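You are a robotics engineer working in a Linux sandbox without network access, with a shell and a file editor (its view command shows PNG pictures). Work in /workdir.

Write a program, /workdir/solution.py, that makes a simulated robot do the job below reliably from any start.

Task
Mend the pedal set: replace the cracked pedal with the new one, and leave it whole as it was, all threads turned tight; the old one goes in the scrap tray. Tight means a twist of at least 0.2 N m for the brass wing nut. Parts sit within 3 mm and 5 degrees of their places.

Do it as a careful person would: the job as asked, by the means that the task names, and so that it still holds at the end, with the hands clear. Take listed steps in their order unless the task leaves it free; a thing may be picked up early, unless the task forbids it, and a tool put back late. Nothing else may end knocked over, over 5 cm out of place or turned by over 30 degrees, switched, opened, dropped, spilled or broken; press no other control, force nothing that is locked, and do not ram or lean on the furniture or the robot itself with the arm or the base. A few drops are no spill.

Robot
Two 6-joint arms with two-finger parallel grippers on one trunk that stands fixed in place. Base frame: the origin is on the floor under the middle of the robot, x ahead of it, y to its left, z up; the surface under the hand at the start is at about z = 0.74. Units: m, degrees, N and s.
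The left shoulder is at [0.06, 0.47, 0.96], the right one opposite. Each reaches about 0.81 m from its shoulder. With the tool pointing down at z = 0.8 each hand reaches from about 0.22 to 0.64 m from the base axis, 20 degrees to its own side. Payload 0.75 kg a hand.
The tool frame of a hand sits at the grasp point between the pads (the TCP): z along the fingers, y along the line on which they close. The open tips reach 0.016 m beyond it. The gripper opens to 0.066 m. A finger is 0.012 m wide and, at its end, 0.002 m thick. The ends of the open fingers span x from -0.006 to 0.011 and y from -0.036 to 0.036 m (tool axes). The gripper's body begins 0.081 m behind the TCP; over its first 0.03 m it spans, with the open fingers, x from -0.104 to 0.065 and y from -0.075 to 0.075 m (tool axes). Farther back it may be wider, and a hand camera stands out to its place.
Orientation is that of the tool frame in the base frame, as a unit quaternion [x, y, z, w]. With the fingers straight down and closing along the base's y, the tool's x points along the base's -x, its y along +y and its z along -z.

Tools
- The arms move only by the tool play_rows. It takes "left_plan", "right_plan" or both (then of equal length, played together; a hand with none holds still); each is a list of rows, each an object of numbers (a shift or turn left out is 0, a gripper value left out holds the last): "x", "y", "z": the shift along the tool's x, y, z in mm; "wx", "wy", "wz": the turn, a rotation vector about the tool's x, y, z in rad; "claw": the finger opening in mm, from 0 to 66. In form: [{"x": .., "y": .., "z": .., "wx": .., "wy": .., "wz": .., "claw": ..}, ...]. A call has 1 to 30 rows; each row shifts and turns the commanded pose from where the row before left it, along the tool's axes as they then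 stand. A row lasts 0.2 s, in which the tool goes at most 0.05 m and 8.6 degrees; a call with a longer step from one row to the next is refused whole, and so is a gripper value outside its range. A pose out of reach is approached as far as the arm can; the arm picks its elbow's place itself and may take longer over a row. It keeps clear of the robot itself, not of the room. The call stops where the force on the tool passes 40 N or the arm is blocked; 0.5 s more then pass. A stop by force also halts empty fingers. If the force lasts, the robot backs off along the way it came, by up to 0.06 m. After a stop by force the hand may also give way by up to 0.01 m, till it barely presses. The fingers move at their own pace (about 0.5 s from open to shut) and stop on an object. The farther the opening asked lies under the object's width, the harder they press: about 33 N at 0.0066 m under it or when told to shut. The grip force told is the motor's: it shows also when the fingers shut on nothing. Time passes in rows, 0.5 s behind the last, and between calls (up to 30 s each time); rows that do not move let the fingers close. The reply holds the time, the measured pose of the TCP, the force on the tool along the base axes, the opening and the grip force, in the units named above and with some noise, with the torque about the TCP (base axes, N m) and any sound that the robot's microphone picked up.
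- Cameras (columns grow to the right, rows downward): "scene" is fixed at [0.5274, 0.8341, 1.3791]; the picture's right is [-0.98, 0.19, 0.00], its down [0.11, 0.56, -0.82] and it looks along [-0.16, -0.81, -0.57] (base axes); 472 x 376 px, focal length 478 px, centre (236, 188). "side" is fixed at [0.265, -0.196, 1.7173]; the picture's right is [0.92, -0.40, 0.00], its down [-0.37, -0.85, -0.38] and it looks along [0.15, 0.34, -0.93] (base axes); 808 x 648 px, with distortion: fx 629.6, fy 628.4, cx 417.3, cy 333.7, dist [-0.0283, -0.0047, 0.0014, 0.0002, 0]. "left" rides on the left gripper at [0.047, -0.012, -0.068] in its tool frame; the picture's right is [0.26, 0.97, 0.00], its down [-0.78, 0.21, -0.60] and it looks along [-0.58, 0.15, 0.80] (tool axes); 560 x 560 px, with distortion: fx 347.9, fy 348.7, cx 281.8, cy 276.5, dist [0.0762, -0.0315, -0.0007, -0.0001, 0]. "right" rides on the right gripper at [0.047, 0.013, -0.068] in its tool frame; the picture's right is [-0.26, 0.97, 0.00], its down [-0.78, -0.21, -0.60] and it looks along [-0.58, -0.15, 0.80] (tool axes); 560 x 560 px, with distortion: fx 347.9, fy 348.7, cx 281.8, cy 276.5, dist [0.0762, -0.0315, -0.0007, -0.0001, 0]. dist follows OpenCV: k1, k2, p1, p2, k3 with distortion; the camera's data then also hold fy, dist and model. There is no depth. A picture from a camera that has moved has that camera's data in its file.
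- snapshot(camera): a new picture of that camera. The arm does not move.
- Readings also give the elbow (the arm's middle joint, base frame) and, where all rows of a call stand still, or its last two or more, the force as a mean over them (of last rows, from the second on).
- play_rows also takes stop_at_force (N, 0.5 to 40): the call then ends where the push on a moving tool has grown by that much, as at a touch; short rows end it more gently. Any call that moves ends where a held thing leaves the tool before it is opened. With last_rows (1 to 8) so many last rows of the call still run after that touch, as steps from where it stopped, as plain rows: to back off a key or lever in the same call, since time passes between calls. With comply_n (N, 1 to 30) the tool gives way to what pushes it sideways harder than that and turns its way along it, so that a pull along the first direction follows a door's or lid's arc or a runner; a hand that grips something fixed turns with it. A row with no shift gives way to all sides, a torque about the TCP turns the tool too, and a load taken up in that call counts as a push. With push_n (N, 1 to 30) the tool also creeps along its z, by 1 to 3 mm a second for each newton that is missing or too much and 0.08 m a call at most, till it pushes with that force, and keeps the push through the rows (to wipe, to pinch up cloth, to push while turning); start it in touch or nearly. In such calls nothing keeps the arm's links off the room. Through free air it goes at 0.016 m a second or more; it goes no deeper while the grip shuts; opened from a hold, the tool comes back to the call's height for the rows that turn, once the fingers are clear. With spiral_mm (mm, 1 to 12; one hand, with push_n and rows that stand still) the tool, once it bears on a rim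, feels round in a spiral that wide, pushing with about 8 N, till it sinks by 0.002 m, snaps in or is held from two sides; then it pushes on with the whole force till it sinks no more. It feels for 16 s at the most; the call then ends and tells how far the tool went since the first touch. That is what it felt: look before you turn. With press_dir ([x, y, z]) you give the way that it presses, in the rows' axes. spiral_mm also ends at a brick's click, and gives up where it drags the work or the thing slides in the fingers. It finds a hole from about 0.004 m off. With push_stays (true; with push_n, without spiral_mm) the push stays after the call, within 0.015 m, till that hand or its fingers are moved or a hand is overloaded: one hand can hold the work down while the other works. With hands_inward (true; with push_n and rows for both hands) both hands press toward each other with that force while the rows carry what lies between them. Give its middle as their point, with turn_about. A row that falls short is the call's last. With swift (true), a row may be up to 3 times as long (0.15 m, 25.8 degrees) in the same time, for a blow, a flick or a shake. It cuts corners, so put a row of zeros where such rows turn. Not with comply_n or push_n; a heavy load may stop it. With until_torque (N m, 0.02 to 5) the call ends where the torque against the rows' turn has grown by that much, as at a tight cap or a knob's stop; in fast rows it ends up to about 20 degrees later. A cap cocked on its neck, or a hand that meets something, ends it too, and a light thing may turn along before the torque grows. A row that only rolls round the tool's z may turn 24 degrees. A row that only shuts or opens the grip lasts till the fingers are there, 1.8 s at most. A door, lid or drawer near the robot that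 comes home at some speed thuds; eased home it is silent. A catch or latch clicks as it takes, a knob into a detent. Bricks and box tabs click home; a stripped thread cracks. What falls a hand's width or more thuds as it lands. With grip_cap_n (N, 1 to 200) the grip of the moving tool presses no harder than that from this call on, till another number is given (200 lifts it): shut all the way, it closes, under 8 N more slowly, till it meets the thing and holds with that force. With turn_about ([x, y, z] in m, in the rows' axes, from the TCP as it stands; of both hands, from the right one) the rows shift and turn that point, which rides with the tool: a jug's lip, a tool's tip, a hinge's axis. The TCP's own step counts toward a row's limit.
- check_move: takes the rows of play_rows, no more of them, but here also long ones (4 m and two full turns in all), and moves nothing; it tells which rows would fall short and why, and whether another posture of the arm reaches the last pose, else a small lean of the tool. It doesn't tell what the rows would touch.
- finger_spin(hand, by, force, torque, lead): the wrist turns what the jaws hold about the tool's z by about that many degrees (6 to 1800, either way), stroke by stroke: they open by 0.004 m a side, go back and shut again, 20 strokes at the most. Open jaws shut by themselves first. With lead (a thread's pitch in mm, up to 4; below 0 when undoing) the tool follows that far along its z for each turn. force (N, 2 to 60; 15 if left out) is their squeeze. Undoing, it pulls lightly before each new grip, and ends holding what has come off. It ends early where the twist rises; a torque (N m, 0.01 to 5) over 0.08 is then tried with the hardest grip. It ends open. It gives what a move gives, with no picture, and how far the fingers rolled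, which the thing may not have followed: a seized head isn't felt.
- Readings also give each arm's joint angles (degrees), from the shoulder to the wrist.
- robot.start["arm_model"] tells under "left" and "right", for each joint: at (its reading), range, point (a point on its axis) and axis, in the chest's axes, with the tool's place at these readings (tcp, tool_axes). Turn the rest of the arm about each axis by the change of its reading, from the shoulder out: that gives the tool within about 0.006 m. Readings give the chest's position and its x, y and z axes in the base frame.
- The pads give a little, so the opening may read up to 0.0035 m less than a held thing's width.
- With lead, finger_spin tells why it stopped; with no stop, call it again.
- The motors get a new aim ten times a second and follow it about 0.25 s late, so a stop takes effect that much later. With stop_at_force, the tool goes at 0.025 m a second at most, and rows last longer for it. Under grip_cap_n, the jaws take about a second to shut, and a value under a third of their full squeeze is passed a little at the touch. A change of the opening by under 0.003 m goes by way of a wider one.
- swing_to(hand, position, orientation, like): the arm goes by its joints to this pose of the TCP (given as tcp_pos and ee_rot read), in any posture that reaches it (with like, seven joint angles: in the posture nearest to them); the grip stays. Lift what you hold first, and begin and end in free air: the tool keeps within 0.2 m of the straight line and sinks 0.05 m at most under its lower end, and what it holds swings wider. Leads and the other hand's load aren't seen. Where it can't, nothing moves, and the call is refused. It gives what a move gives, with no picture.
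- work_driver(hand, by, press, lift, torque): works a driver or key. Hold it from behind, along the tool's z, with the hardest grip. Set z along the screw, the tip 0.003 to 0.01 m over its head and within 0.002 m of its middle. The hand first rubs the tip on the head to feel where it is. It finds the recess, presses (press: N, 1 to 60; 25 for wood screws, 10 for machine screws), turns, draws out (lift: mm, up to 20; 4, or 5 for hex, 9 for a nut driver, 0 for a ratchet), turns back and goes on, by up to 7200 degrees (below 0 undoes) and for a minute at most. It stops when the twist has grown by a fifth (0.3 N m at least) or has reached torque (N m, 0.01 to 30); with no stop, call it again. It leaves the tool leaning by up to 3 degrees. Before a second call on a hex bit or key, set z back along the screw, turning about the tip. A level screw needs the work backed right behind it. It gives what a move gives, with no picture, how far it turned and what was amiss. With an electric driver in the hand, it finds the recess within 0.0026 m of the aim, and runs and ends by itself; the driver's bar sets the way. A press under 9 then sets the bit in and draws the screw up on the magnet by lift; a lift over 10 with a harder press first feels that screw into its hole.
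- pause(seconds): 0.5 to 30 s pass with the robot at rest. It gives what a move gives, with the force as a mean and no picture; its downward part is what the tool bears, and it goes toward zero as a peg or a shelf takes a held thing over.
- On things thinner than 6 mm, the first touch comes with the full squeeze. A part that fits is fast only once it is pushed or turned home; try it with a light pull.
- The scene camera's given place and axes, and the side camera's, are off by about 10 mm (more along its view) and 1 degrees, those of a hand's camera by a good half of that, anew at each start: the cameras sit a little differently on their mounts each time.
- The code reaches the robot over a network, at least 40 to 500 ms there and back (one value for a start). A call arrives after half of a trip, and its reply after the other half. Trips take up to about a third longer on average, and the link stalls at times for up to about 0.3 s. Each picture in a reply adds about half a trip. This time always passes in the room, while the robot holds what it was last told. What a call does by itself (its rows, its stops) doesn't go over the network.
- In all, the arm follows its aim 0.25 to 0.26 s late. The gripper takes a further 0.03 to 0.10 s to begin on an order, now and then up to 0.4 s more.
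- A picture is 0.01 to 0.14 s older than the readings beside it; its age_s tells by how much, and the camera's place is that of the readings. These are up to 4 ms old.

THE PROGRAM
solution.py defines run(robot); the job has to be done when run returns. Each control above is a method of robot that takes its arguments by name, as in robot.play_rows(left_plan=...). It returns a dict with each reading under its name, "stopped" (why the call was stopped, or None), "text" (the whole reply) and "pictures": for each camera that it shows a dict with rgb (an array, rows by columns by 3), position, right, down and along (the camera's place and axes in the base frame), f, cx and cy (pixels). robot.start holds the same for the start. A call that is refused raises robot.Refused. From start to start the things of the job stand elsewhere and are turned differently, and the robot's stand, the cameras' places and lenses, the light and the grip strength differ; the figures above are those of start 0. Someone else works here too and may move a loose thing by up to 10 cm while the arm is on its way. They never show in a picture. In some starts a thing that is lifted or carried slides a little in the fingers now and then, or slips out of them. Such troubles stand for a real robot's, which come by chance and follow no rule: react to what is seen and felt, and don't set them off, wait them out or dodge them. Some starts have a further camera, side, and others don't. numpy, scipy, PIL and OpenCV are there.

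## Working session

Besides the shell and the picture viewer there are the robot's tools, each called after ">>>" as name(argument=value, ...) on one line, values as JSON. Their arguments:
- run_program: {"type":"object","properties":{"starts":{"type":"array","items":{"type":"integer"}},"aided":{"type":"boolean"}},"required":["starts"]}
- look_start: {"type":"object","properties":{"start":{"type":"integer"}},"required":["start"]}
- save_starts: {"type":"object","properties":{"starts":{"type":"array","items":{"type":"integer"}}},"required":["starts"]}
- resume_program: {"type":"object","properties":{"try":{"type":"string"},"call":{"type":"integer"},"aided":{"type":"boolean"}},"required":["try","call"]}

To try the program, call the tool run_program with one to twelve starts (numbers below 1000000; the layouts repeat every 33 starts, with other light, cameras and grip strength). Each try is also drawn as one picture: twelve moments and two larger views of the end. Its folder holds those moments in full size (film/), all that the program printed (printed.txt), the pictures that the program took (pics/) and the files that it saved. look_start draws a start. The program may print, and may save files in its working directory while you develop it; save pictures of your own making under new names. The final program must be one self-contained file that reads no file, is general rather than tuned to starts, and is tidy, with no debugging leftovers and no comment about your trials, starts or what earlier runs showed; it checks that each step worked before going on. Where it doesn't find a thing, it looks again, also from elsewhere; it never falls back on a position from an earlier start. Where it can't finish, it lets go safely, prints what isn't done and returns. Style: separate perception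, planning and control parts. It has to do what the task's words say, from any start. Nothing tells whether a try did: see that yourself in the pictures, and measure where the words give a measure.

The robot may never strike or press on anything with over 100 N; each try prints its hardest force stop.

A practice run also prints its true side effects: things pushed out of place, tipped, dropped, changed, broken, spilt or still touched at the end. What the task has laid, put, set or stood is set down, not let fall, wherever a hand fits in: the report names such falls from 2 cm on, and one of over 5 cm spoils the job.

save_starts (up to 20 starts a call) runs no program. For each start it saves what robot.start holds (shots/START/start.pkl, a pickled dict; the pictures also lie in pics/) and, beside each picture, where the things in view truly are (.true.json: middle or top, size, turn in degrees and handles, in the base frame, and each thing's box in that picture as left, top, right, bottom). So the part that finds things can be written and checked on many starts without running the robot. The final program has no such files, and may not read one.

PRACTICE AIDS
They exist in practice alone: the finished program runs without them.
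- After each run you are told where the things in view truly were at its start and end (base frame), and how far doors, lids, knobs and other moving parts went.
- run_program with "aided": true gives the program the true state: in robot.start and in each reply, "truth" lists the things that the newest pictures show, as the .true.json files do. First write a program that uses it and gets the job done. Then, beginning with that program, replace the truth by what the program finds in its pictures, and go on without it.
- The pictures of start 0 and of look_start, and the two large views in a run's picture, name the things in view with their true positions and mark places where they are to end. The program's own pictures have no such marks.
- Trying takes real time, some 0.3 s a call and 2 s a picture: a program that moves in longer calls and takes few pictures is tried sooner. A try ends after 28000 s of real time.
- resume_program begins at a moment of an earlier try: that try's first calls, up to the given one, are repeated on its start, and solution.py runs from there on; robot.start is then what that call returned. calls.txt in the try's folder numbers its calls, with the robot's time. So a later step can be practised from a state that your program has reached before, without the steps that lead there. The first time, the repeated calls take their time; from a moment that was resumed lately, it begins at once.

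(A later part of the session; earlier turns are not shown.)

```bash
cd /workdir && cat src/o_fitting.py src/p_threads.py src/m_arm.py
```

```text
# ======================================================================================
# Control: fitting parts into the housing
# ======================================================================================

# For each kind of part: the narrow places on its way down, each as the height over the bench at
# which it may catch and that at which it is through; and the points of its underside that may.
OVER_STUD = ((STUD_TOP, STUD_TOP - 0.003),)
GATES = {PEDAL: (((RIM_TOP, 0.053), (0.0435, 0.037)), [[0, -0.06, 0], [0, 0.06, 0]]),
         BAR: (OVER_STUD, [[-STUD_X, 0, 0], [STUD_X, 0, 0]]),
         COVER: (OVER_STUD, [[-STUD_X, PIVOT_Y, 0], [STUD_X, PIVOT_Y, 0]]),
         NUT: (OVER_STUD, [[0, 0, 0]])}
SEARCH = np.vstack([np.zeros((2, 2)), circle(0.0012, 6)[[0, 3, 1, 4, 2, 5]]])


def at_height(pose, height):
    return raised(pose, BENCH + height - pose[2, 3])


def load_height(arm):
    return arm.load_pose[2, 3] - BENCH


def aim(hands, arm):
    """With the part over its place, see anew how it is held and where the housing is."""
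    scene, view = hands.scene, hands.look(arm)
    if arm.load != "cover":
        pose, fit = track([view], scene.kind("housing").shape, scene.poses["housing"], (8, 5, 3, 2))
        if DEBUG: print('  aim track share %.2f n %d' % (fit.share, fit.count), fit.x * 1e3, fit.spread * 1e3)
        if fit.share > 0.6 and fit.count > 30:
            scene.poses["housing"] = pose
    if KINDS[arm.load] is NUT and (off := find_stud(view, scene.place(arm.load))) is not None:
        scene.poses["housing"] = shift(*off) @ scene.poses["housing"]


def rub(arm, goal, radius):
    """Move the part once round the goal, bearing lightly on what it has met."""
    T = at_height(goal, load_height(arm) - 0.001) @ inv(arm.held)
    arm.go_by([shift(*step) @ T for step in [*circle(radius, 8), (0, 0)]])


def peck(arm, goal, catch, through):
    """Lower the part at the goal, and where it catches rub it lightly round; True if it went."""
    arm.bring(at_height(goal, catch + 0.003), within=0.0007, step=0.004)
    if DEBUG: print('   above', untwist(inv(at_height(goal, catch)) @ arm.load_pose) * 1e3)
    arm.strain[:] = 0
    arm.bring(at_height(goal, through - 0.002), step=0.002)
    for radius in (0.0015, 0.0025):
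        if DEBUG: print('     at', untwist(inv(at_height(goal, catch)) @ arm.load_pose) * 1e3, arm.force)
        if load_height(arm) >= through:
            rub(arm, goal, radius)
    if load_height(arm) >= through:
        arm.relax()
    return load_height(arm) < through


def swing_in(hands, arm, goal, catch, ends):
    """Make sure that a long part has not caught at one end; swing that end until it drops in."""
    span = norm(np.subtract(*ends))
    for swing in (0.0025, 0.0035, 0.0045, None):
        arm.bring(at_height(goal, catch - 0.0075), step=0.002)
        hands.look(arm)
        heights = apply(arm.load_pose, ends)[:, 2] - BENCH
        if DEBUG: print('   ends', (heights - catch) * 1e3, arm.force)
        if np.ptp(heights) < 0.006 or not swing:
            break
        pivot = shift(*ends[heights.argmin()])
        arm.go_by([at_height(goal, catch - 0.005) @ pivot @ level(0, 0, 0, side * swing / span)
                   @ inv(pivot) @ inv(arm.held) for side in (0, 1, -1, 0)], step=0.0006)
    return np.ptp(heights) < 0.006


def lower_home(arm, goal):
    """Lower a part that is in its guides to the goal, or as far as it goes easily."""
    radii = [0.0025, 0.0015]
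    for _ in range(12):
        left, before = arm.load_pose[2, 3] - goal[2, 3], arm.pose
        if left < 0.001:
            break
        step = min(left + 0.0015, 0.01 if left < 0.03 else 0.005)
        arm.go(raised(before, -step), step=0.003)
        if DEBUG: print('   down %.1f' % (1e3 * (arm.load_pose[2, 3] - goal[2, 3])), arm.force)
        if before[2, 3] - arm.pose[2, 3] < max(0.0005, step - 0.005, step / 4):
            if left < 0.004 or not radii:
                break
            rub(arm, goal, radii.pop())


def insert(hands, arm, offset):
    """Bring the held part to a pose `offset` from its place; True if it got there."""
    scene, name = hands.scene, arm.load
    gates, points = GATES[KINDS[name]]
    over = gates[0][0] + (0.034 if KINDS[name] is NUT else 0.016)

    def passes(gate):
        return (any(peck(arm, shift(*aside) @ seat, *gate) for aside in SEARCH)
                and (gate != gates[0] or len(points) == 1 or swing_in(hands, arm, seat, gate[0], points)))

    hands.carry(arm, at_height(scene.place(name) @ offset, over))
    for _ in range(3):
        aim(hands, arm)
        seat = scene.place(name) @ offset
        if all(map(passes, gates)):
            lower_home(arm, seat)
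            hands.look(arm)
            off = apply(arm.load_pose, points) - apply(seat, points)
            if DEBUG: print('   home', off.ravel() * 1e3)
            if off[:, 2].mean() < 0.004 and off[:, 2].max() < 0.006 and abs(off[:, :2]).max() < 0.0065:
                scene.seated.add(name)
                scene.askew[name] = offset
                return True
        hands.ease_up(arm, BENCH + over)
    return False


# ======================================================================================
# Control: the wing nuts
# ======================================================================================

PITCH, THREAD = 0.001, 0.007        # THREAD: how far over its seat a nut comes free
PAST_WINGS = 0.052                  # the opening at which the fingers can pass the wings
TIGHT = 0.42                        # N m beyond the wrist's own friction


def room_to_roll(arm, T, sense):
    """How far the wrist is, at T, from where a half turn of a nut best begins."""
    return abs(arm.solve(T)[5] + sense * arm.chain.roll_sense * np.pi / 2)


def nut_grip(arm, pose, sense):
    return min((grip for _, grip in nut_grips(sense)),
               key=lambda grip: room_to_roll(arm, pose @ grip, sense))


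def thread_start(arm, place):
    """How best to set the held nut on its stud: its frame in that of its place."""
    return min((level(0, 0, THREAD, yaw) for yaw in rad(np.arange(0, 360, 15))),
               key=lambda T: room_to_roll(arm, place @ T @ inv(arm.held), ON))


def reach_back(hands, arm, name, grip, before, sense):
    """After a half turn from `before`: note where the nut is now, open and go back for the next."""
    scene = hands.scene
    askew = inv(scene.place(name)) @ scene.pose(name)
    askew[:2, 3] = apply(inv(scene.place(name)), (before + arm.pose)[:3, 3] / 2)[:2]
    askew[2, 3] = np.clip(askew[2, 3] - sense * PITCH / 2, 0, THREAD)
    scene.askew[name] = askew
    if DEBUG > 1: print('   stroke', arm.width, apply(inv(scene.pose(name) @ grip), [before[:3, 3], arm.pose[:3, 3]]).ravel() * 1e3)
    arm.claw(PAST_WINGS)
    if (off := norm((arm.pose - scene.pose(name))[:2, 3])) > 0.003:
        arm.go(shift(*(scene.pose(name) - arm.pose)[:2, 3]) @ arm.pose, within=off / 3)
    arm.roll(-sense * np.pi)
    if arm.miss(scene.pose(name) @ grip) > 0.0015:
        arm.go(scene.pose(name) @ grip, within=0.001)


def comes_away(arm):
    """Pull lightly; True if the nut follows."""
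    low = arm.pose
    for _ in range(2):
        arm.go(raised(low, 0.008), step=0.004)
        if DEBUG: print('  pull', (arm.pose - low)[:3, 3] * 1e3, arm.force)
        if arm.pose[2, 3] - low[2, 3] > 0.005:
            return True
    arm.relax()
    arm.go(low, step=0.004)
    return False


def unscrew(hands, arm, name):
    """Turn a nut off its stud by half turns, and keep hold of it."""
    grip, spare = nut_grip(arm, hands.scene.pose(name), OFF), 0
    hands.reach_round(arm, name, grip)
    for _ in range(30):
        hands.pinch(arm, name)
        before = arm.pose
        arm.roll(OFF * np.pi)
        spare += (hands.scene.pose(name) - hands.scene.place(name))[2, 3] > THREAD - PITCH / 4
        if spare % 3 == 2 and comes_away(arm):
            arm.load, arm.held = name, inv(grip)
            return
        reach_back(hands, arm, name, grip, before, OFF)
    hands.let_go(arm, name)
    raise Stuck(f"the {name} does not come off")


def tighten(arm, first, idle):
    """Turn on in small steps; True once the twist is enough, else end half a turn from `first`."""
    twists = []
    for _ in range(120):
        arm.play([{"wz": rad(2)}, {}, {}, {}])
        twists.append(arm.torque[2] - idle)
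        turned = abs(arm.joints[5] - first)
        if len(twists) >= 4 and np.mean(twists[-4:]) > TIGHT:
            if DEBUG: print('  tight', '%.2f' % idle, np.array(twists), '%.0f' % np.degrees(turned), arm.width)
            return True
        if turned > rad(235):
            break
    if DEBUG: print('  not tight', '%.2f' % idle, np.array(twists))
    arm.roll(np.pi - turned)
    return False


def screw_on(hands, arm, name):
    """Turn a nut that sits on its stud down by half turns, until it is tight."""
    grip, idle = nut_grip(arm, hands.scene.pose(name), ON), [0.15]
    hands.reach_round(arm, name, grip)
    for stroke in range(24):
        hands.pinch(arm, name)
        before, first = arm.pose, arm.joints[5]
        arm.play([{"wz": np.pi / 30}] * 30, until_torque=0.15)
        if not arm.stopped:
            idle.append(arm.torque[2])
        elif tighten(arm, first, np.median(idle)):
            if DEBUG: print('  strokes', stroke, apply(inv(hands.scene.place(name)), arm.pose[:3, 3]) * 1e3)
            hands.let_go(arm, name)
            return
        reach_back(hands, arm, name, grip, before, ON)
    hands.let_go(arm, name)
    raise Stuck(f"the {name} does not take")


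# ======================================================================================
# Control: one arm
# ======================================================================================

ROW_KEYS = ("x", "y", "z", "wx", "wy", "wz")


class Stuck(Exception):
    """The job cannot go on."""


class Retry(Exception):
    """A step went wrong in a way that a new look and a new try may mend."""


class Lost(Retry):
    """A part has slipped out of the arm's fingers or off its place, somewhere near `last`."""

    def __init__(self, arm, name, last):
        super().__init__(f"the {name} has slipped away")
        self.arm, self.name, self.last = arm, name, last


class Arm:
    """Knows where its tool truly is, and allows for the sag and friction of its soft joints."""

    def __init__(self, robot, hand):
        self.robot, self.hand = robot, hand
        chest = frame(np.array(robot.start["chest axes"]).T, robot.start["chest position"])
        self.chain = Chain(robot.start["arm_model"][hand], chest)
        self.offsets = np.zeros(6)
        self.mount = camera_mount(hand)
        self.slack = np.zeros(6)        # the joints' aims beyond their sag, within friction's play
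        self.strain = np.zeros(6)       # and beyond that, where the tool is held back
        self.picture_shifts = []
        self.lens = None
        self.load = None                # the name of the thing in the fingers
        self.held = np.eye(4)           # and its frame in tool axes
        self.take(robot.start)

    def take(self, reply):
        def told(name):
            return reply[f"{self.hand}_{name}"]

        self.read = frame(Rotation.from_quat(told("ee_rot")).as_matrix(), told("tcp_pos"))
        self.joints = self.chain.inverse(self.read, rad(told("joint angles"))[Chain.JOINTS])
        self.width = told("gripper_width")
        self.force, self.torque = np.array(told("force")), np.array(told("wrist_torque"))
        self.stopped = reply.get("stopped")
        if self.stopped:
            self.slack[:] = self.strain[:] = 0

    @property
    def pose(self):
        return self.chain.forward(self.joints + self.offsets)

    @property
    def load_pose(self):
        return self.pose @ self.held

    def play(self, rows, **options):
        self.take(self.robot.play_rows(**{self.hand + "_plan": rows}, **options))
        if self.load and self.width < KINDS[self.load].width - 0.005:
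            name, self.load = self.load, None
            raise Lost(self, name, self.load_pose)

    def claw(self, width):
        self.load = None
        self.play([{"claw": 1000 * width}])

    def look(self):
        view = View(self.robot.snapshot(camera=self.hand)["pictures"][self.hand])
        told = view.pose @ inv(camera_mount(self.hand))
        self.picture_shifts.append(told[:3, 3] - self.read[:3, 3])
        told[:3, 3] -= np.median(self.picture_shifts, 0)
        view.joints = self.chain.inverse(told, self.joints)
        view.width = self.width
        return self.settle(view)

    def settle(self, view):
        """Give the view the camera's pose as best known, and leave the fingers out of it."""
        view.tool = self.chain.forward(view.joints + self.offsets)
        view.mount, view.pose = self.mount, view.tool @ self.mount
        view.clear()
        hide_fingers(view, self.mount, view.width)
        return view

    def solve(self, T):
        """The joint readings at which the tool truly is at T."""
        seed = self.joints + self.offsets
        turned = self.chain.forward(seed)
        z = T[:3, 2]
        lean = rotation(np.cross(turned[:3, 2], z) / max(0.5, np.sqrt((1 + turned[:3, 2] @ z) / 2)))
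        q = self.chain.inverse(frame(lean @ turned[:3, :3], T[:3, 3]), seed)
        q = self.chain.inverse(T, self.chain.roll_to(q, T)) - self.offsets
        q[5] = wrap(q[5])
        return q

    def margin(self, T):
        """How far the pose is from being out of reach; 0.01 m counts as much as 5 degrees."""
        if self.chain.stretch(T) > 0:
            return -self.chain.stretch(T)
        q = self.solve(T)
        room = np.minimum(q - self.chain.limits[:, 0], self.chain.limits[:, 1] - q).min()
        return min(-self.chain.stretch(T), room * 0.01 / rad(5))

    def path(self, T, step, joints=None):
        """Joint readings along the straight way to T; the last joint turns evenly."""
        joints = self.joints if joints is None else joints
        q, way = joints + self.offsets, []
        start, T = self.chain.forward(q), self.chain.within_reach(T)
        goal = self.solve(T)
        swing = np.arccos(np.clip(start[:3, 2] @ T[:3, 2], -1, 1))
        roll = goal[5] - joints[5]
        turn = np.hypot(abs(roll) + abs(goal[0] - joints[0]), swing)
        count = int(max(norm(T[:3, 3] - start[:3, 3]) / step, turn / rad(6.5))) + 1
        for t in np.arange(1, count) / count:
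            now = self.chain.forward(q)
            z = unit(start[:3, 2] + t * (T[:3, 2] - start[:3, 2]))
            there = frame(rotation(np.cross(now[:3, 2], z)) @ now[:3, :3],
                          start[:3, 3] + t * (T[:3, 3] - start[:3, 3]))
            q = self.chain.inverse(self.chain.within_reach(there), q)
            q[5] = joints[5] + self.offsets[5] + t * roll
            way.append(q - self.offsets)
        return way + [goal]

    def lag(self, q):
        """How far the joints' aims lie from their readings at rest: middle and half range."""
        arm = norm((apply(self.chain.forward(q), [0, 0, -0.15]) - self.chain.shoulder)[:2])
        return (rad([0, -2.3 * arm, -0.55, 0, 0, 0]),
                rad([0.27, 1.5 * arm, 0.43, 0.18, 0.13, 0.4]))

    def follow(self, way, lead=1.0):
        """Play a list of joint readings; `lead` is the share of the friction's play taken up."""
        while way and not self.play_part(way[:24], lead):
            way = way[24:]

    def play_part(self, way, lead):
        q, before, slack = self.joints, self.joints, self.slack.copy()
        aims = [q + self.lag(q)[0] + slack]
        for goal in way:
            sag, band = self.lag(goal)
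            push = np.clip((goal - q) / rad(0.12), -1, 1)
            slack = np.clip(slack + lead * (push * band - abs(push) * slack), -band, band)
            q = goal
            aims.append(q + sag + slack)
        if self.play_aims(np.array(aims) + self.strain):
            return True
        ahead, moved = slack + q - self.joints, self.joints - before
        seen = np.clip(ahead, -band, band)
        sure = 0.7 * np.clip((abs(moved) - rad(0.15)) / rad(0.3), 0, 1)
        self.slack = seen + sure * (np.where(slack * moved > 0, np.sign(moved) * band, seen) - seen)
        self.strain += ahead - self.slack
        return False

    def play_aims(self, aims):
        """Move the joints' aims from the first of the list through the rest; True if stopped."""
        poses, rows = [self.chain.forward(q) for q in aims], []
        for last, aim in zip(poses, poses[1:]):
            move = untwist(inv(last) @ aim)
            parts = int(max(norm(move[:3]) / 0.049, norm(move[3:]) / rad(8.4))) + 1
            for k in range(parts):
                part = untwist(inv(blend(last, aim, k / parts)) @ blend(last, aim, (k + 1) / parts))
                rows.append(dict(zip(ROW_KEYS, map(float, np.r_[1000 * part[:3], part[3:]]))))
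        for k in range(0, len(rows), 30):
            self.play(rows[k:k + 30])
            if self.stopped:
                return True
        return False

    def relax(self):
        """Take back what the aims have run ahead since the strain was last set to zero."""
        rest = self.joints + self.lag(self.joints)[0]
        self.play_aims(np.linspace(rest + self.slack + self.strain, rest, 4))
        self.slack[:] = self.strain[:] = 0

    def miss(self, T):
        error = untwist(inv(self.pose) @ T)
        return max(norm(error[:3]), 0.06 * norm(error[3:]))

    def resistance(self, since):
        """How much farther the aim has run ahead of the tool than when the strain was `since`."""
        return norm(self.chain.forward(self.joints, True)[1][:3] @ (self.strain - since))

    def go(self, T, within=None, step=0.03):
        """Go straight to T, and with `within` correct until that near or held back."""
        self.follow(self.path(T, step))
        strain = self.strain.copy()
        for _ in range(5 if within else 0):
            if self.stopped or self.miss(T) < within or self.resistance(strain) > 0.005:
                break
            self.follow(self.path(T, step), lead=0.7)

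    def bring(self, pose, within=None, step=0.03):
        """The same for the thing in the fingers."""
        self.go(pose @ inv(self.held), within, step)

    def go_by(self, poses, step=0.03):
        way = [self.joints]
        for T in poses:
            way += self.path(T, step, way[-1])
        self.follow(way[1:])

    def travel(self, T, height=CLEAR_HEIGHT + FINGER_TIP, step=0.04):
        """Go to T; where it is not straight above or below, no lower than `height` on the way."""
        now = self.pose
        if norm((T - now)[:2, 3]) < 0.012 and norm(rotvec(now[:3, :3].T @ T[:3, :3])) < rad(6):
            return self.go(T, step=step)
        first = [raised(now, height - now[2, 3])] if now[2, 3] < height - 0.003 else []
        last = [raised(T, height - T[2, 3])] if T[2, 3] < height - 0.003 else []
        self.go_by(first + last + [T], step)

    def roll(self, angle):
        """Turn the last joint alone, about the tool's z."""
        count = int(abs(angle) / rad(22)) + 1
        self.play([{"wz": angle / count}] * count)
        self.slack[5] = self.lag(self.joints)[1][5] * np.sign(angle) * self.chain.roll_sense
```

```bash
cd /workdir && cat src/c_models.py src/d_finding.py
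```

```text
# ======================================================================================
# Perception: what the things look like
# ======================================================================================

# A finger's outline against the picture, as (x, distance out from the pad, z) in tool axes:
# across the tip, back along the pad's far side, and back along the near outer side.
FINGER_EDGES = np.array([[[0.0069, 0.0001, 0.0166], [-0.0041, 0.0001, 0.0163]],
                         [[-0.0022, 0.0001, 0.0158], [-0.0254, 0.0065, -0.0482]],
                         [[0.0080, 0.0025, 0.0158], [0.0175, 0.0225, -0.0312]]])
FINGER_TIP, OPEN = 0.016, 0.066
BENCH = 0.74

# The pedal set in its own frame: x to the player's right, y to the back, z up from the bench.
HALF_LENGTH, HALF_WIDTH = 0.125, 0.0675
PEDAL_SEAT, BAR_SEAT, RIM_TOP, COVER_TOP = 0.029, 0.044, 0.056, 0.072
STUD_TOP, HANDLE_TOP = 0.086, 0.0944
STUD_X, PIVOT_Y = 0.092, 0.018
SLOTS = (-0.06, 0.0, 0.06)
SLOT = SLOTS[-1]                    # the new pedal bends to the right, so this is its slot
TRAY_FLOOR = 0.004
VARNISH = rad(8)


def camera_mount(hand):
    """Where a hand's camera is meant to sit (camera to tool)."""
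    side = 1 if hand == "right" else -1
    along = unit([-0.5770, -0.1526 * side, 0.8023])
    right = unit([-0.1526 * side, 0.5770, 0])
    return frame(np.stack([right, np.cross(along, right), along], 1),
                 [0.0474, 0.0125 * side, -0.0675])


def finger_edges(width, side):
    edges = FINGER_EDGES.copy()
    edges[..., 1] = side * (edges[..., 1] + width / 2)
    return edges


def finger_shape(width):
    shape = Shape()
    for side in (-1, 1):
        tip, far, near = finger_edges(width, side)
        inward = np.array([0, -side, 0])
        for edge, out, first, last, count in ((tip, inward, 0.15, 0.85, 6),
                                              (far, inward, 0.04, 1.0, 24),
                                              (near, np.array([1, 0, 0]), 0.04, 1.0, 20)):
            points = edge[0] + np.linspace(first, last, count)[:, None] * (edge[1] - edge[0])
            facing = unit([0.047, 0, -0.068] - points)
            shape.add(points, edge[1] - edge[0], facing, out, crease=True,
                      contrast=BRIGHTER)
    return shape


def circle(radius, count):
    angle = np.arange(count) * 2 * np.pi / count
    return radius * np.c_[np.cos(angle), np.sin(angle)]


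def nut_shape():
    radius, height, thickness = 0.0065, 0.0098, 0.0014
    shape = Shape()
    shape.ring([0, 0, height], radius, 20, bevel=0.0005, crease=True)
    shape.ring([0, 0, 0], radius, 20, face=-UP, bevel=0.0005)
    shape.ring([0, 0, height], 0.0034, 12, hole=True, crease=True, contrast=-BRIGHTER)
    shape.prism(circle(radius, 20), 0, height, "s", step=0.002)
    shape.box([-0.0055, -0.0055, 0], [0.0055, 0.0055, height], "")
    wing = Shape()
    wing.prism([(0.006, 0.003), (0.0118, 0.005), (0.0183, 0.0126), (0.0187, 0.017),
                (0.015, 0.0193), (0.010, 0.018), (0.0055, height)], -thickness, thickness,
               "tsb", step=0.002)
    wing.keep(wing.points[:, 0] > 0.0072)
    wing.box([0.006, 0.007, -thickness], [0.0175, 0.0175, thickness], "")
    for yaw in (0, np.pi):
        shape.include(wing, level(0, 0, 0, yaw) @ frame(rotation([np.pi / 2, 0, 0])))
    return shape


def pad_solids(bend):
    """A pedal's foot pad, bent to the right (1), to the left (-1) or straight (0)."""
    shape = Shape()
    for middle, half, front, back in ((0.003, 0.0095, -0.102, -0.082), (0.008, 0.014, -0.122, -0.102),
                                      (0.0135, 0.0165, -0.14, -0.122), (0.016, 0.013, -0.152, -0.14)):
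        shape.box([bend * middle - half, front, 0], [bend * middle + half, back, 0.0064], "")
    return shape


def pedal_shape():
    """The right-hand pedal; x = 0 runs along its shank, y is that of the housing."""
    shape = Shape()
    shape.box([-0.008, -0.082, 0], [0.008, 0.0933, 0.0125], "tb", bevel=0.0005,
              contrast=LESS_GOLDEN)
    shape.keep(shape.points[:, 1] > -0.081)
    shape.ring([0, 0.0822, 0.0205], 0.0067, 16, bevel=0.0005)
    shape.box([-0.005, 0.077, 0.0125], [0.005, 0.087, 0.0205], "")
    pad = Shape()
    pad.prism([(-0.0073, -0.0823), (-0.0061, -0.121), (-0.0021, -0.1373), (0.0033, -0.1485),
               (0.0097, -0.1532), (0.0215, -0.1532), (0.030, -0.147), (0.0317, -0.1387),
               (0.0275, -0.1222), (0.0074, -0.0823)], 0, 0.0064, bevel=0.001, step=0.004,
              contrast=LESS_GOLDEN)
    pad.keep(pad.points[:, 1] < -0.1)
    pad.include(pad_solids(1))
    pin = Shape()
    pin.prism(circle(0.0025, 12), 0.009, 0.019, "ts", step=0.002)
    pin.box([-0.002, -0.002, 0.008], [0.002, 0.002, 0.0185], "")
    for side in (-1, 1):
        shape.include(pin, frame(rotation([0, side * np.pi / 2, 0]), [0, PIVOT_Y, 0.006]))
    return shape.include(pad)


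def bar_shape():
    shape = Shape()
    shape.box([-0.106, -0.012, 0], [0.106, 0.012, 0.012], bevel=0.0003, contrast=-BRIGHTER,
              step=0.004)
    for x in (-STUD_X, STUD_X):
        shape.ring([x, 0, 0.012], 0.0033, 12, hole=True, crease=True, contrast=-BRIGHTER)
    return shape


def cover_shape(contrast=ANY):
    top, handle = COVER_TOP - RIM_TOP, HANDLE_TOP - RIM_TOP
    shape = Shape()
    shape.box([-HALF_LENGTH, -HALF_WIDTH, 0], [HALF_LENGTH, HALF_WIDTH, top], "tb",
              VARNISH, bevel=0.0025, contrast=contrast, step=0.006)
    shape.box([-0.0462, -0.021, top], [0.0462, 0.021, handle], "")
    for side in (-1, 1):
        shape.ring([side * 0.026, 0, handle], 0.0109, 24, hole=True, crease=True,
                   contrast=-BRIGHTER)
        shape.ring([side * STUD_X, PIVOT_Y, top], 0.0035, 12, hole=True, crease=True,
                   contrast=-BRIGHTER)
    return shape


def tray_shape():
    shape = Shape()
    for z, length, width, face in ((0.0254, 0.1507, 0.0478, UP), (0.004, 0.15, 0.0476, -UP)):
        for side in (-1, 1):
            shape.line([-0.138, side * width, z], [0.138, side * width, z], [0, side, 0], face,
                       step=0.008, contrast=-REDDER, bevel=0.001)
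            shape.line([side * length, -0.035, z], [side * length, 0.035, z], [side, 0, 0], face,
                       contrast=-REDDER, bevel=0.001)
    shape.box([-0.15, -0.0475, 0.004], [0.15, 0.0475, 0.0254], "")
    return shape


def housing_shape(cover=True, bar=True, empty_slot=None):
    """The housing with the parts that are in it."""
    shape = Shape()
    shape.prism([(-HALF_LENGTH, -HALF_WIDTH), (HALF_LENGTH, -HALF_WIDTH),
                 (HALF_LENGTH, HALF_WIDTH), (-HALF_LENGTH, HALF_WIDTH)], 0.0003, RIM_TOP, "sb",
                VARNISH, bevel=0.001, contrast=BLUER, step=0.006)
    for x in set(SLOTS) - {empty_slot}:
        shape.box([x - 0.008, -0.082, PEDAL_SEAT], [x + 0.008, 0.0933, 0.0425], "")
        shape.include(pad_solids(np.sign(x)), shift(x, 0, PEDAL_SEAT))
    for x in (-STUD_X, STUD_X):
        shape.box([x - 0.0025, PIVOT_Y - 0.0025, BAR_SEAT], [x + 0.0025, PIVOT_Y + 0.0025, STUD_TOP],
                  "")
    if cover:
        shape.box([-HALF_LENGTH, -HALF_WIDTH, 0], [HALF_LENGTH, HALF_WIDTH, RIM_TOP], "")
        lid = cover_shape(BLUER)
        lid.keep((lid.points[:, 2] > 0.001) & (abs(abs(lid.points[:, 0]) - STUD_X)
                                               + abs(lid.points[:, 1] - PIVOT_Y) > 0.008))
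        return shape.include(lid, shift(z=RIM_TOP))
    return shape.include(open_top_shape()).include(bar_shape() if bar else Shape(),
                                                   shift(0, PIVOT_Y, BAR_SEAT))


def open_top_shape():
    """The slotted walls and the bearing blocks, as they show with the cover off."""
    def between_slots(end, gap):
        cuts = [-end] + [x + side * gap for x in SLOTS for side in (-1, 1)] + [end]
        return zip(cuts[::2], cuts[1::2])

    shape = Shape()
    for left, right in between_slots(HALF_LENGTH, 0.0097):
        for front, back in ((-HALF_WIDTH, -0.05), (0.0525, HALF_WIDTH)):
            shape.box([left, front, 0], [right, back, RIM_TOP], "t", crease=True, bevel=0.0005)
    for left, right in ((-HALF_LENGTH, -0.11), (0.11, HALF_LENGTH)):
        shape.box([left, -0.05, 0], [right, 0.0525, RIM_TOP], "t", crease=True, bevel=0.0005)
    x, y = abs(shape.points[:, :2]).T
    shape.keep((x < 0.111) | (x > HALF_LENGTH - 0.001) | (y > HALF_WIDTH - 0.001))
    for left, right in between_slots(0.1066, 0.0087):
        shape.box([left, 0.006, 0], [right, 0.03, 0.0435], "t", crease=True, contrast=-BRIGHTER,
                  step=0.004)
    shape.box([-HALF_LENGTH, -HALF_WIDTH, 0], [HALF_LENGTH, HALF_WIDTH, 0.012], "")
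    return shape


@dataclass(eq=False)
class Kind:
    """A kind of loose thing, and how the fingers hold it."""
    shape: Shape
    period: float                   # the turn after which it is the same
    grip: np.ndarray = None         # the tool's pose in its frame
    width: float = 0.0              # the opening while it is held
    opening: float = 0.0            # the opening to come at it with


NUT = Kind(nut_shape(), np.pi, downward([0, 0, 0.0205]), 0.0122, 0.03)
PEDAL = Kind(pedal_shape(), 2 * np.pi, downward([0, -0.02, 0.018], -np.pi / 2), 0.0156, 0.036)
BAR = Kind(bar_shape(), np.pi, downward([0, 0, 0.0185]), 0.0232, 0.044)
COVER = Kind(cover_shape(), 2 * np.pi, downward([0, 0, 0.036]), 0.0418, OPEN)
HOUSING = Kind(housing_shape(), 2 * np.pi, shift(z=RIM_TOP) @ COVER.grip, 0.0418, OPEN)
TRAY = Kind(tray_shape(), np.pi)

# The nut's hub is an octagon, whose flats lie this far from the plane of the wings.
FLATS = rad(22.5)


# ======================================================================================
# Perception: finding things on the bench and in the hand
# ======================================================================================

# The stretch of bench in front of the robot: least and greatest x and y.
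ZONE = np.array([[0.255, -0.46], [0.66, 0.50]])
# How far a view's pose may be off (m, rad) with the joints' offsets known, and without.
STEADY, SHAKY = (0.0003, 0.0012), (0.006, 0.03)
HALF_TURN = level(0, 0, 0, np.pi)


def upright(pose):
    return level(*pose[:2, 3], BENCH, yaw_of(pose))


def apart(A, B):
    """How far two poses of a thing differ over the bench, a hand's width from its middle."""
    ends = [[-0.09, 0, 0], [0.09, 0, 0]]
    return float(np.linalg.norm((apply(A, ends) - apply(B, ends))[:, :2], axis=1).max())


def plane_grid(low, high, cell, z):
    xs, ys = (np.arange(a, b, cell) for a, b in zip(low, high))
    return np.stack(np.meshgrid(xs, ys, [z], indexing="ij"), -1)[:, :, 0]


def bench_likeness(view):
    """For each pixel: 1 where the grey-blue bench shows, -1 where a thing does, else 0."""
    eye = view.pose[:3, 3]
    known = view.free * (view.rays() @ [eye[2] - BENCH, 0, view.front + 0.003 - eye[0]] > 0)
    log = np.log(view.image + 10)
    warmth, light = log[..., 0] - log[..., 2], log.mean(2)
    uv = view.project(plane_grid(*ZONE, 0.006, BENCH).reshape(-1, 3))
    uv = uv[(sample(known, uv) > 0.9) & (abs(sample(light, uv) - 4.75) < 0.8)]
    if len(uv) < 20:
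        return np.zeros_like(view.free)
    warmths, lights = sample(warmth, uv), sample(light, uv)
    bench = warmths < np.percentile(warmths, 12) + 0.06
    warmth, light = warmth - np.median(warmths[bench]), light - np.median(lights[bench])
    likeness = np.minimum.reduce([(0.15 - warmth) / 0.05, (0.42 - light) / 0.08,
                                  (light + 1.0) / 0.15])
    return (np.clip(likeness, -1, 1) * known).astype(np.float32)


def seen_from_above(view, image, grid):
    ahead = apply(inv(view.pose), grid)[..., 2] > 0.03
    return sample(image, view.project(grid)) * ahead


def front_edge(views):
    """The x of the bench's front edge: the farthest step in colour that runs all along it."""
    grid, steps = plane_grid((0.15, -0.4), (0.4, 0.4), 0.004, BENCH), []
    for view in views:
        colour = sample(np.log(view.image + 10), view.project(grid))
        usable = ((seen_from_above(view, view.free, grid)[:-4] > 0.9)
                  & (seen_from_above(view, bench_likeness(view), grid)[4:] > 0.9))
        steps.append(np.where(usable, np.linalg.norm(colour[4:] - colour[:-4], axis=2), -1))
    steps = np.hstack(steps)
    seen, sharp = (steps >= 0).sum(1), (steps > 0.15).sum(1)
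    rows = np.flatnonzero((sharp > 0.6 * seen) & (sharp > 60))
    return float(grid[rows[-1] + 1, 0, 0]) if len(rows) else None


def fill_hulls(mask, hulls, value=1):
    """Fill the convex hull of each set of (row, column) places."""
    for points in hulls:
        hull = cv2.convexHull(np.round(points[:, ::-1] * 16).astype(np.int32))
        cv2.fillConvexPoly(mask, hull, value, cv2.LINE_8, 4)
    return mask


def silhouette_matches(view, likeness, shape, guess, radius, yaws, count):
    """Poses near the guess in which the shape covers things and has bench all round it."""
    corners = shape.corners
    extent = np.linalg.norm(corners[..., :2], axis=2).max()
    cell = float(np.clip(extent / 50, 0.001, 0.003))
    height = guess[2, 3] + corners[..., 2].max() * 0.45
    half = int((extent + corners[..., 2].max()) / cell) + 6
    steps = np.ceil(np.broadcast_to(radius, 2) / cell).astype(int)
    low = guess[:2, 3] - (steps + half) * cell
    grid = plane_grid(low, guess[:2, 3] + (steps + half + 0.5) * cell, cell, height)
    picture, eye = seen_from_above(view, likeness, grid).astype(np.float32), view.pose[:3, 3]
    scores = []
    for yaw in yaws:
        points = apply(level(*guess[:3, 3], yaw), corners) - eye
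        points = eye[:2] + points[..., :2] * (height - eye[2]) / np.minimum(points[..., 2:], -0.01)
        inside = fill_hulls(np.zeros((2 * half + 1,) * 2, np.uint8),
                            (points - guess[:2, 3]) / cell + half)
        ring = cv2.dilate(inside, np.ones((9, 9), np.uint8)) - inside
        kernel = (ring / max(ring.sum(), 1) - inside / max(inside.sum(), 1)) / 2
        scores.append(cv2.matchTemplate(picture, kernel.astype(np.float32), cv2.TM_CCORR))
    scores = np.array(scores)
    offsets = (np.moveaxis(np.indices(scores.shape[1:]), 0, -1) - steps) * cell
    scores -= 0.03 * np.linalg.norm(offsets / radius, axis=2)
    matches = []
    for _ in range(count):
        k, i, j = np.unravel_index(scores.argmax(), scores.shape)
        if scores[k, i, j] < 0.15:
            break
        matches.append(level(*(guess[:2, 3] + offsets[i, j]), guess[2, 3], yaws[k]))
        near = np.linalg.norm(offsets - offsets[i, j], axis=2) < extent / 2
        scores[(abs(wrap(yaws - yaws[k])) < rad(35))[:, None, None] & near] = -1
    return matches


def track(views, shape, guess, reaches=(12, 8, 5, 3, 2), jitter=STEADY, leeway=0.01):
    """The pose of an upright thing that is within a few millimetres of the guess."""
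    def standing(x):
        return guess @ level(x[0], x[1], 0, x[2])

    fit = refine(views, shape, lambda x, view: inv(view.pose) @ standing(x), np.zeros(3),
                 [leeway, leeway, leeway * 20], reaches, jitter=jitter)
    return standing(fit.x), fit


def agreement(view, likeness, shape, placing):
    """How well the shape covers things and has bench round it, and how much of it is in sight."""
    corners = apply(placing, shape.corners)
    corners = corners[corners[..., 2].min(1) > 0.02]
    border = 140
    hulls = np.clip(view.pixels(corners)[..., ::-1], -2000, 2000) + border
    likeness = np.pad(likeness, border)
    inside = fill_hulls(np.zeros(likeness.shape, np.uint8), hulls)
    width = int(np.clip(0.008 * view.focal[0] / norm(placing[:3, 3]), 4, 20))
    ring = cv2.dilate(inside, np.ones((2 * width + 1,) * 2, np.uint8)) - inside
    inside, ring = likeness[inside > 0], likeness[ring > 0]
    known = np.count_nonzero(inside)
    score = ring.sum() / max(np.count_nonzero(ring), 1) - inside.sum() / max(known, 1)
    return score / 2, known / max(len(inside), 1)


class Sighting(NamedTuple):
    pose: np.ndarray      # the thing's frame in the base frame
    placing: np.ndarray   # the same in camera axes
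    whole: float          # how much of it is in sight


def find(view, kind, guess=None, radius=0.13, turn=np.pi, jitter=STEADY, twins=()):
    """Where a thing stands on the bench, near the guess and not where a twin does, or None."""
    if guess is None:
        guess, radius = level(*ZONE.mean(0), BENCH, 0), (ZONE[1] - ZONE[0]) / 2
    likeness = bench_likeness(view)
    turn = min(turn, kind.period / 2)
    yaws = yaw_of(guess) + np.arange(-turn, turn, rad(4))
    poses = silhouette_matches(view, likeness, kind.shape, guess, radius, yaws, 4)
    best, found = 0.0, None
    for pose in poses:
        yaws = yaw_of(pose) + rad(np.arange(-6, 6.1, 1.5))
        for pose in silhouette_matches(view, likeness, kind.shape, pose, 0.025, yaws, 1):
            pose, fit = track([view], kind.shape, pose, jitter=jitter)
            score, whole = agreement(view, likeness, kind.shape, fit.placings[0])
            merit = score + 0.5 * fit.share + 0.2 * whole
            if DEBUG > 2: print('   cand %.2f whole %.2f share %.2f n %d' % (score, whole, fit.share, fit.count), pose[:2, 3] * 1e3, '%.0f' % np.degrees(yaw_of(pose)))
            sure = score > 0.55 and fit.share > max(0.4, 1.2 - score) and fit.count >= 35
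            if sure and merit > best and all(norm((pose - T)[:2, 3]) > 0.015 for T in twins):
                best, found = merit, Sighting(pose, fit.placings[0], whole)
    return found


def right_way_round(views, housing):
    """The housing's pose, or that turned by half, whichever has the pedals where they show."""
    maps = [bench_likeness(view) for view in views]
    return max((housing, housing @ HALF_TURN), key=lambda pose: sum(
        agreement(view, likeness, HOUSING.shape, inv(view.pose) @ pose)[0]
        for view, likeness in zip(views, maps)))


def dull_slots(view, housing):
    """The slots whose pedals show in the view and have lost their shine, as a cracked one has."""
    eye, shine = apply(inv(housing), view.pose[:3, 3]), {}
    for slot in SLOTS:
        pad = np.array([[1.2 * slot, y, PEDAL_SEAT + 0.0064] for y in (-0.12, -0.135)])
        uv = view.project(apply(housing, pad))
        if sample(view.free, uv).min() > 0.9 and not HOUSING.shape.hidden(pad, eye).any():
            shine[slot] = sample(view.image[..., 0], uv).mean()
    return [slot for slot, value in shine.items() if value < 0.5 * max(shine.values())]


def find_held(view, kind, expected):
    """The frame of a held thing in tool axes: much as expected, unless it has clearly slid."""
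    def fit_from(x, z, pitch, spin, leeway):
        start = twist(np.array([x, 0, z, 0, rad(pitch), 0])) @ expected @ level(0, 0, 0, rad(spin))

        def held(v):
            return twist(np.r_[v[:5], 0]) @ start @ level(0, 0, 0, v[5])

        prior = [leeway, 0.0002, 0.003, 0.004, 15 * leeway, 0.2 if kind is NUT else 0.005]
        fit = refine([view], kind.shape, lambda v, view: inv(view.mount) @ held(v), np.zeros(6),
                     prior, (10, 6, 4, 2.5, 2), jitter=(0.0002, 0.003))
        return held(fit.x), fit

    def best(starts, leeway):
        spins = (0, -22, 22) if kind is NUT else (0,)
        return max((fit_from(*start, spin, leeway) for start in starts for spin in spins),
                   key=lambda found: found[1].share * min(found[1].count, 40))

    firm, fit = best([(0, 0, 0)], 0.001 if kind is NUT else 0.0003)
    slid, other = best([(0, 0, 0), *product((-0.006, 0.006), (0, 0.005), (-6, 0, 6))], 0.003)
    if DEBUG: print('  held firm %.2f %d' % (fit.share, fit.count), untwist(firm @ inv(expected)) * 1e3, 'slid %.2f %d' % (other.share, other.count), untwist(slid @ inv(expected)) * 1e3, 'SLID' * (other.share > fit.share + 0.15))
    return slid if other.share > max(fit.share + 0.15, 0.6) else firm


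def find_dragged(view, kind, expected):
    """The pose of a thing that stands on the bench and may have twisted in the fingers."""
    pose, fit = max((track([view], kind.shape, upright(expected) @ level(0, 0, 0, rad(turn)))
                     for turn in range(-24, 25, 4)), key=lambda found: found[1].count)
    if DEBUG: print('  dragged %.2f %d' % (fit.share, fit.count), untwist(inv(expected) @ pose) * 1e3)
    return raised(pose, expected[2, 3] - BENCH) if fit.share > 0.6 and fit.count > 25 else expected


def find_seated_nut(view, guess):
    """The pose of a nut on its stud, whichever way its wings point, or None."""
    pose, fit = max((track([view], NUT.shape, guess @ level(0, 0, 0, yaw), (12, 7, 4, 2.5, 2))
                     for yaw in rad(np.arange(-80, 81, 20))), key=lambda found: found[1].count)
    if DEBUG: print('  seated nut %.2f %d' % (fit.share, fit.count), untwist(inv(guess) @ pose)[[0, 1, 5]] * 1e3)
    return pose if fit.share > 0.7 and fit.count >= 35 else None


def find_stud(view, foot):
    """How far a bare stud is from the frame `foot`, or None: it is less red than the cover."""
    def mean(image, mask):
        return cv2.filter2D(image * view.free, -1, mask.astype(np.float32) / mask.sum())

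    log, top = np.log(view.image + 10), STUD_TOP - COVER_TOP
    paleness = log[..., 1] - log[..., 0]
    around = apply(foot, np.c_[circle(0.01, 40), np.zeros(40)])
    paleness -= np.median(sample(paleness, view.project(around)))
    points = apply(foot, [(*p, z) for radius, z in ((0.003, 0), (0.003, top - 0.003), (0.002, top))
                          for p in circle(radius, 16)])
    outline = view.project(points) - view.project(points.mean(0))
    inside = fill_hulls(np.zeros((81, 81), np.uint8), [outline[:, ::-1] + 40])
    ring = cv2.dilate(inside, np.ones((9, 9), np.uint8)) - inside
    shifts = plane_grid((-0.008, -0.008), (0.008, 0.008), 0.0002, 0).reshape(-1, 3)
    uv = view.project(points.mean(0) + shifts)
    score = sample(mean(paleness, inside) - mean(paleness, ring), uv)
    best = score.argmax()
    in_sight = sample(mean(1, inside), uv)[best]
    if DEBUG: print('  stud %.2f %.2f' % (score[best], in_sight), shifts[best] * 1e3)
    return shifts[best] if score[best] > 0.07 and in_sight > 0.9 else None


def is_below(view, kind, pose):
    """Whether the little that shows past a held thing agrees with a red thing at that pose."""
    log = np.log(view.image + 10)
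    red = (log[..., 0] - log[..., 1:].max(2) > 0.4) & (view.free > 0)
    corners = apply(inv(view.pose) @ pose, kind.shape.corners)
    corners[..., 2] = np.maximum(corners[..., 2], 0.02)
    inside = fill_hulls(np.zeros(red.shape, np.uint8), view.pixels(corners)[..., ::-1]) * view.free > 0
    if DEBUG: print('  below', (red & inside).sum() / max((red | inside).sum(), 1), inside.sum())
    return (red & inside).sum() >= 0.6 * (red | inside).sum()


def hide_held(view, kind, held):
    for corners in apply(inv(view.mount) @ held, kind.shape.corners):
        view.hide(cv2.convexHull(view.pixels(corners).astype(np.float32))[:, 0], 6)


class BenchMap:
    """Which cells of the zone are known to hold nothing but the things of the job."""

    CELL = 0.004

    def __init__(self, front=0.0):
        self.front = front
        self.corner = np.maximum(ZONE[0], [front + 0.005, -np.inf])
        self.grid = plane_grid(self.corner, ZONE[1], self.CELL, BENCH)
        self.bare = np.zeros(self.grid.shape[:2], bool)

    def footprint(self, things):
        mask = np.zeros(self.bare.shape, np.uint8)
        for shape, pose in things:
            fill_hulls(mask, (apply(pose, shape.corners)[..., :2] - self.corner) / self.CELL)
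        return mask

    def note(self, view):
        self.bare |= seen_from_above(view, bench_likeness(view), self.grid) > 0.5

    def claim(self, shape, pose):
        """Take it that there is bench under a thing and closely round it."""
        self.bare |= cv2.dilate(self.footprint([(shape, pose)]), np.ones((11, 11), np.uint8)) > 0

    def distance_from(self, things):
        return cv2.distanceTransform(1 - self.footprint(things), cv2.DIST_L2, 5) * self.CELL

    def room(self, things, edge=True):
        """How far each cell is from the things, from all else, and from the zone's edge."""
        _, labels, stats, _ = cv2.connectedComponentsWithStats((~self.bare).astype(np.uint8))
        stain = stats[:, cv2.CC_STAT_AREA] * self.CELL ** 2 < 0.0005
        free = (self.bare | stain[labels]) & (self.footprint(things) == 0)
        free = np.pad(free, 1, constant_values=not edge).astype(np.uint8)
        return cv2.distanceTransform(free, cv2.DIST_L2, 5)[1:-1, 1:-1] * self.CELL
```

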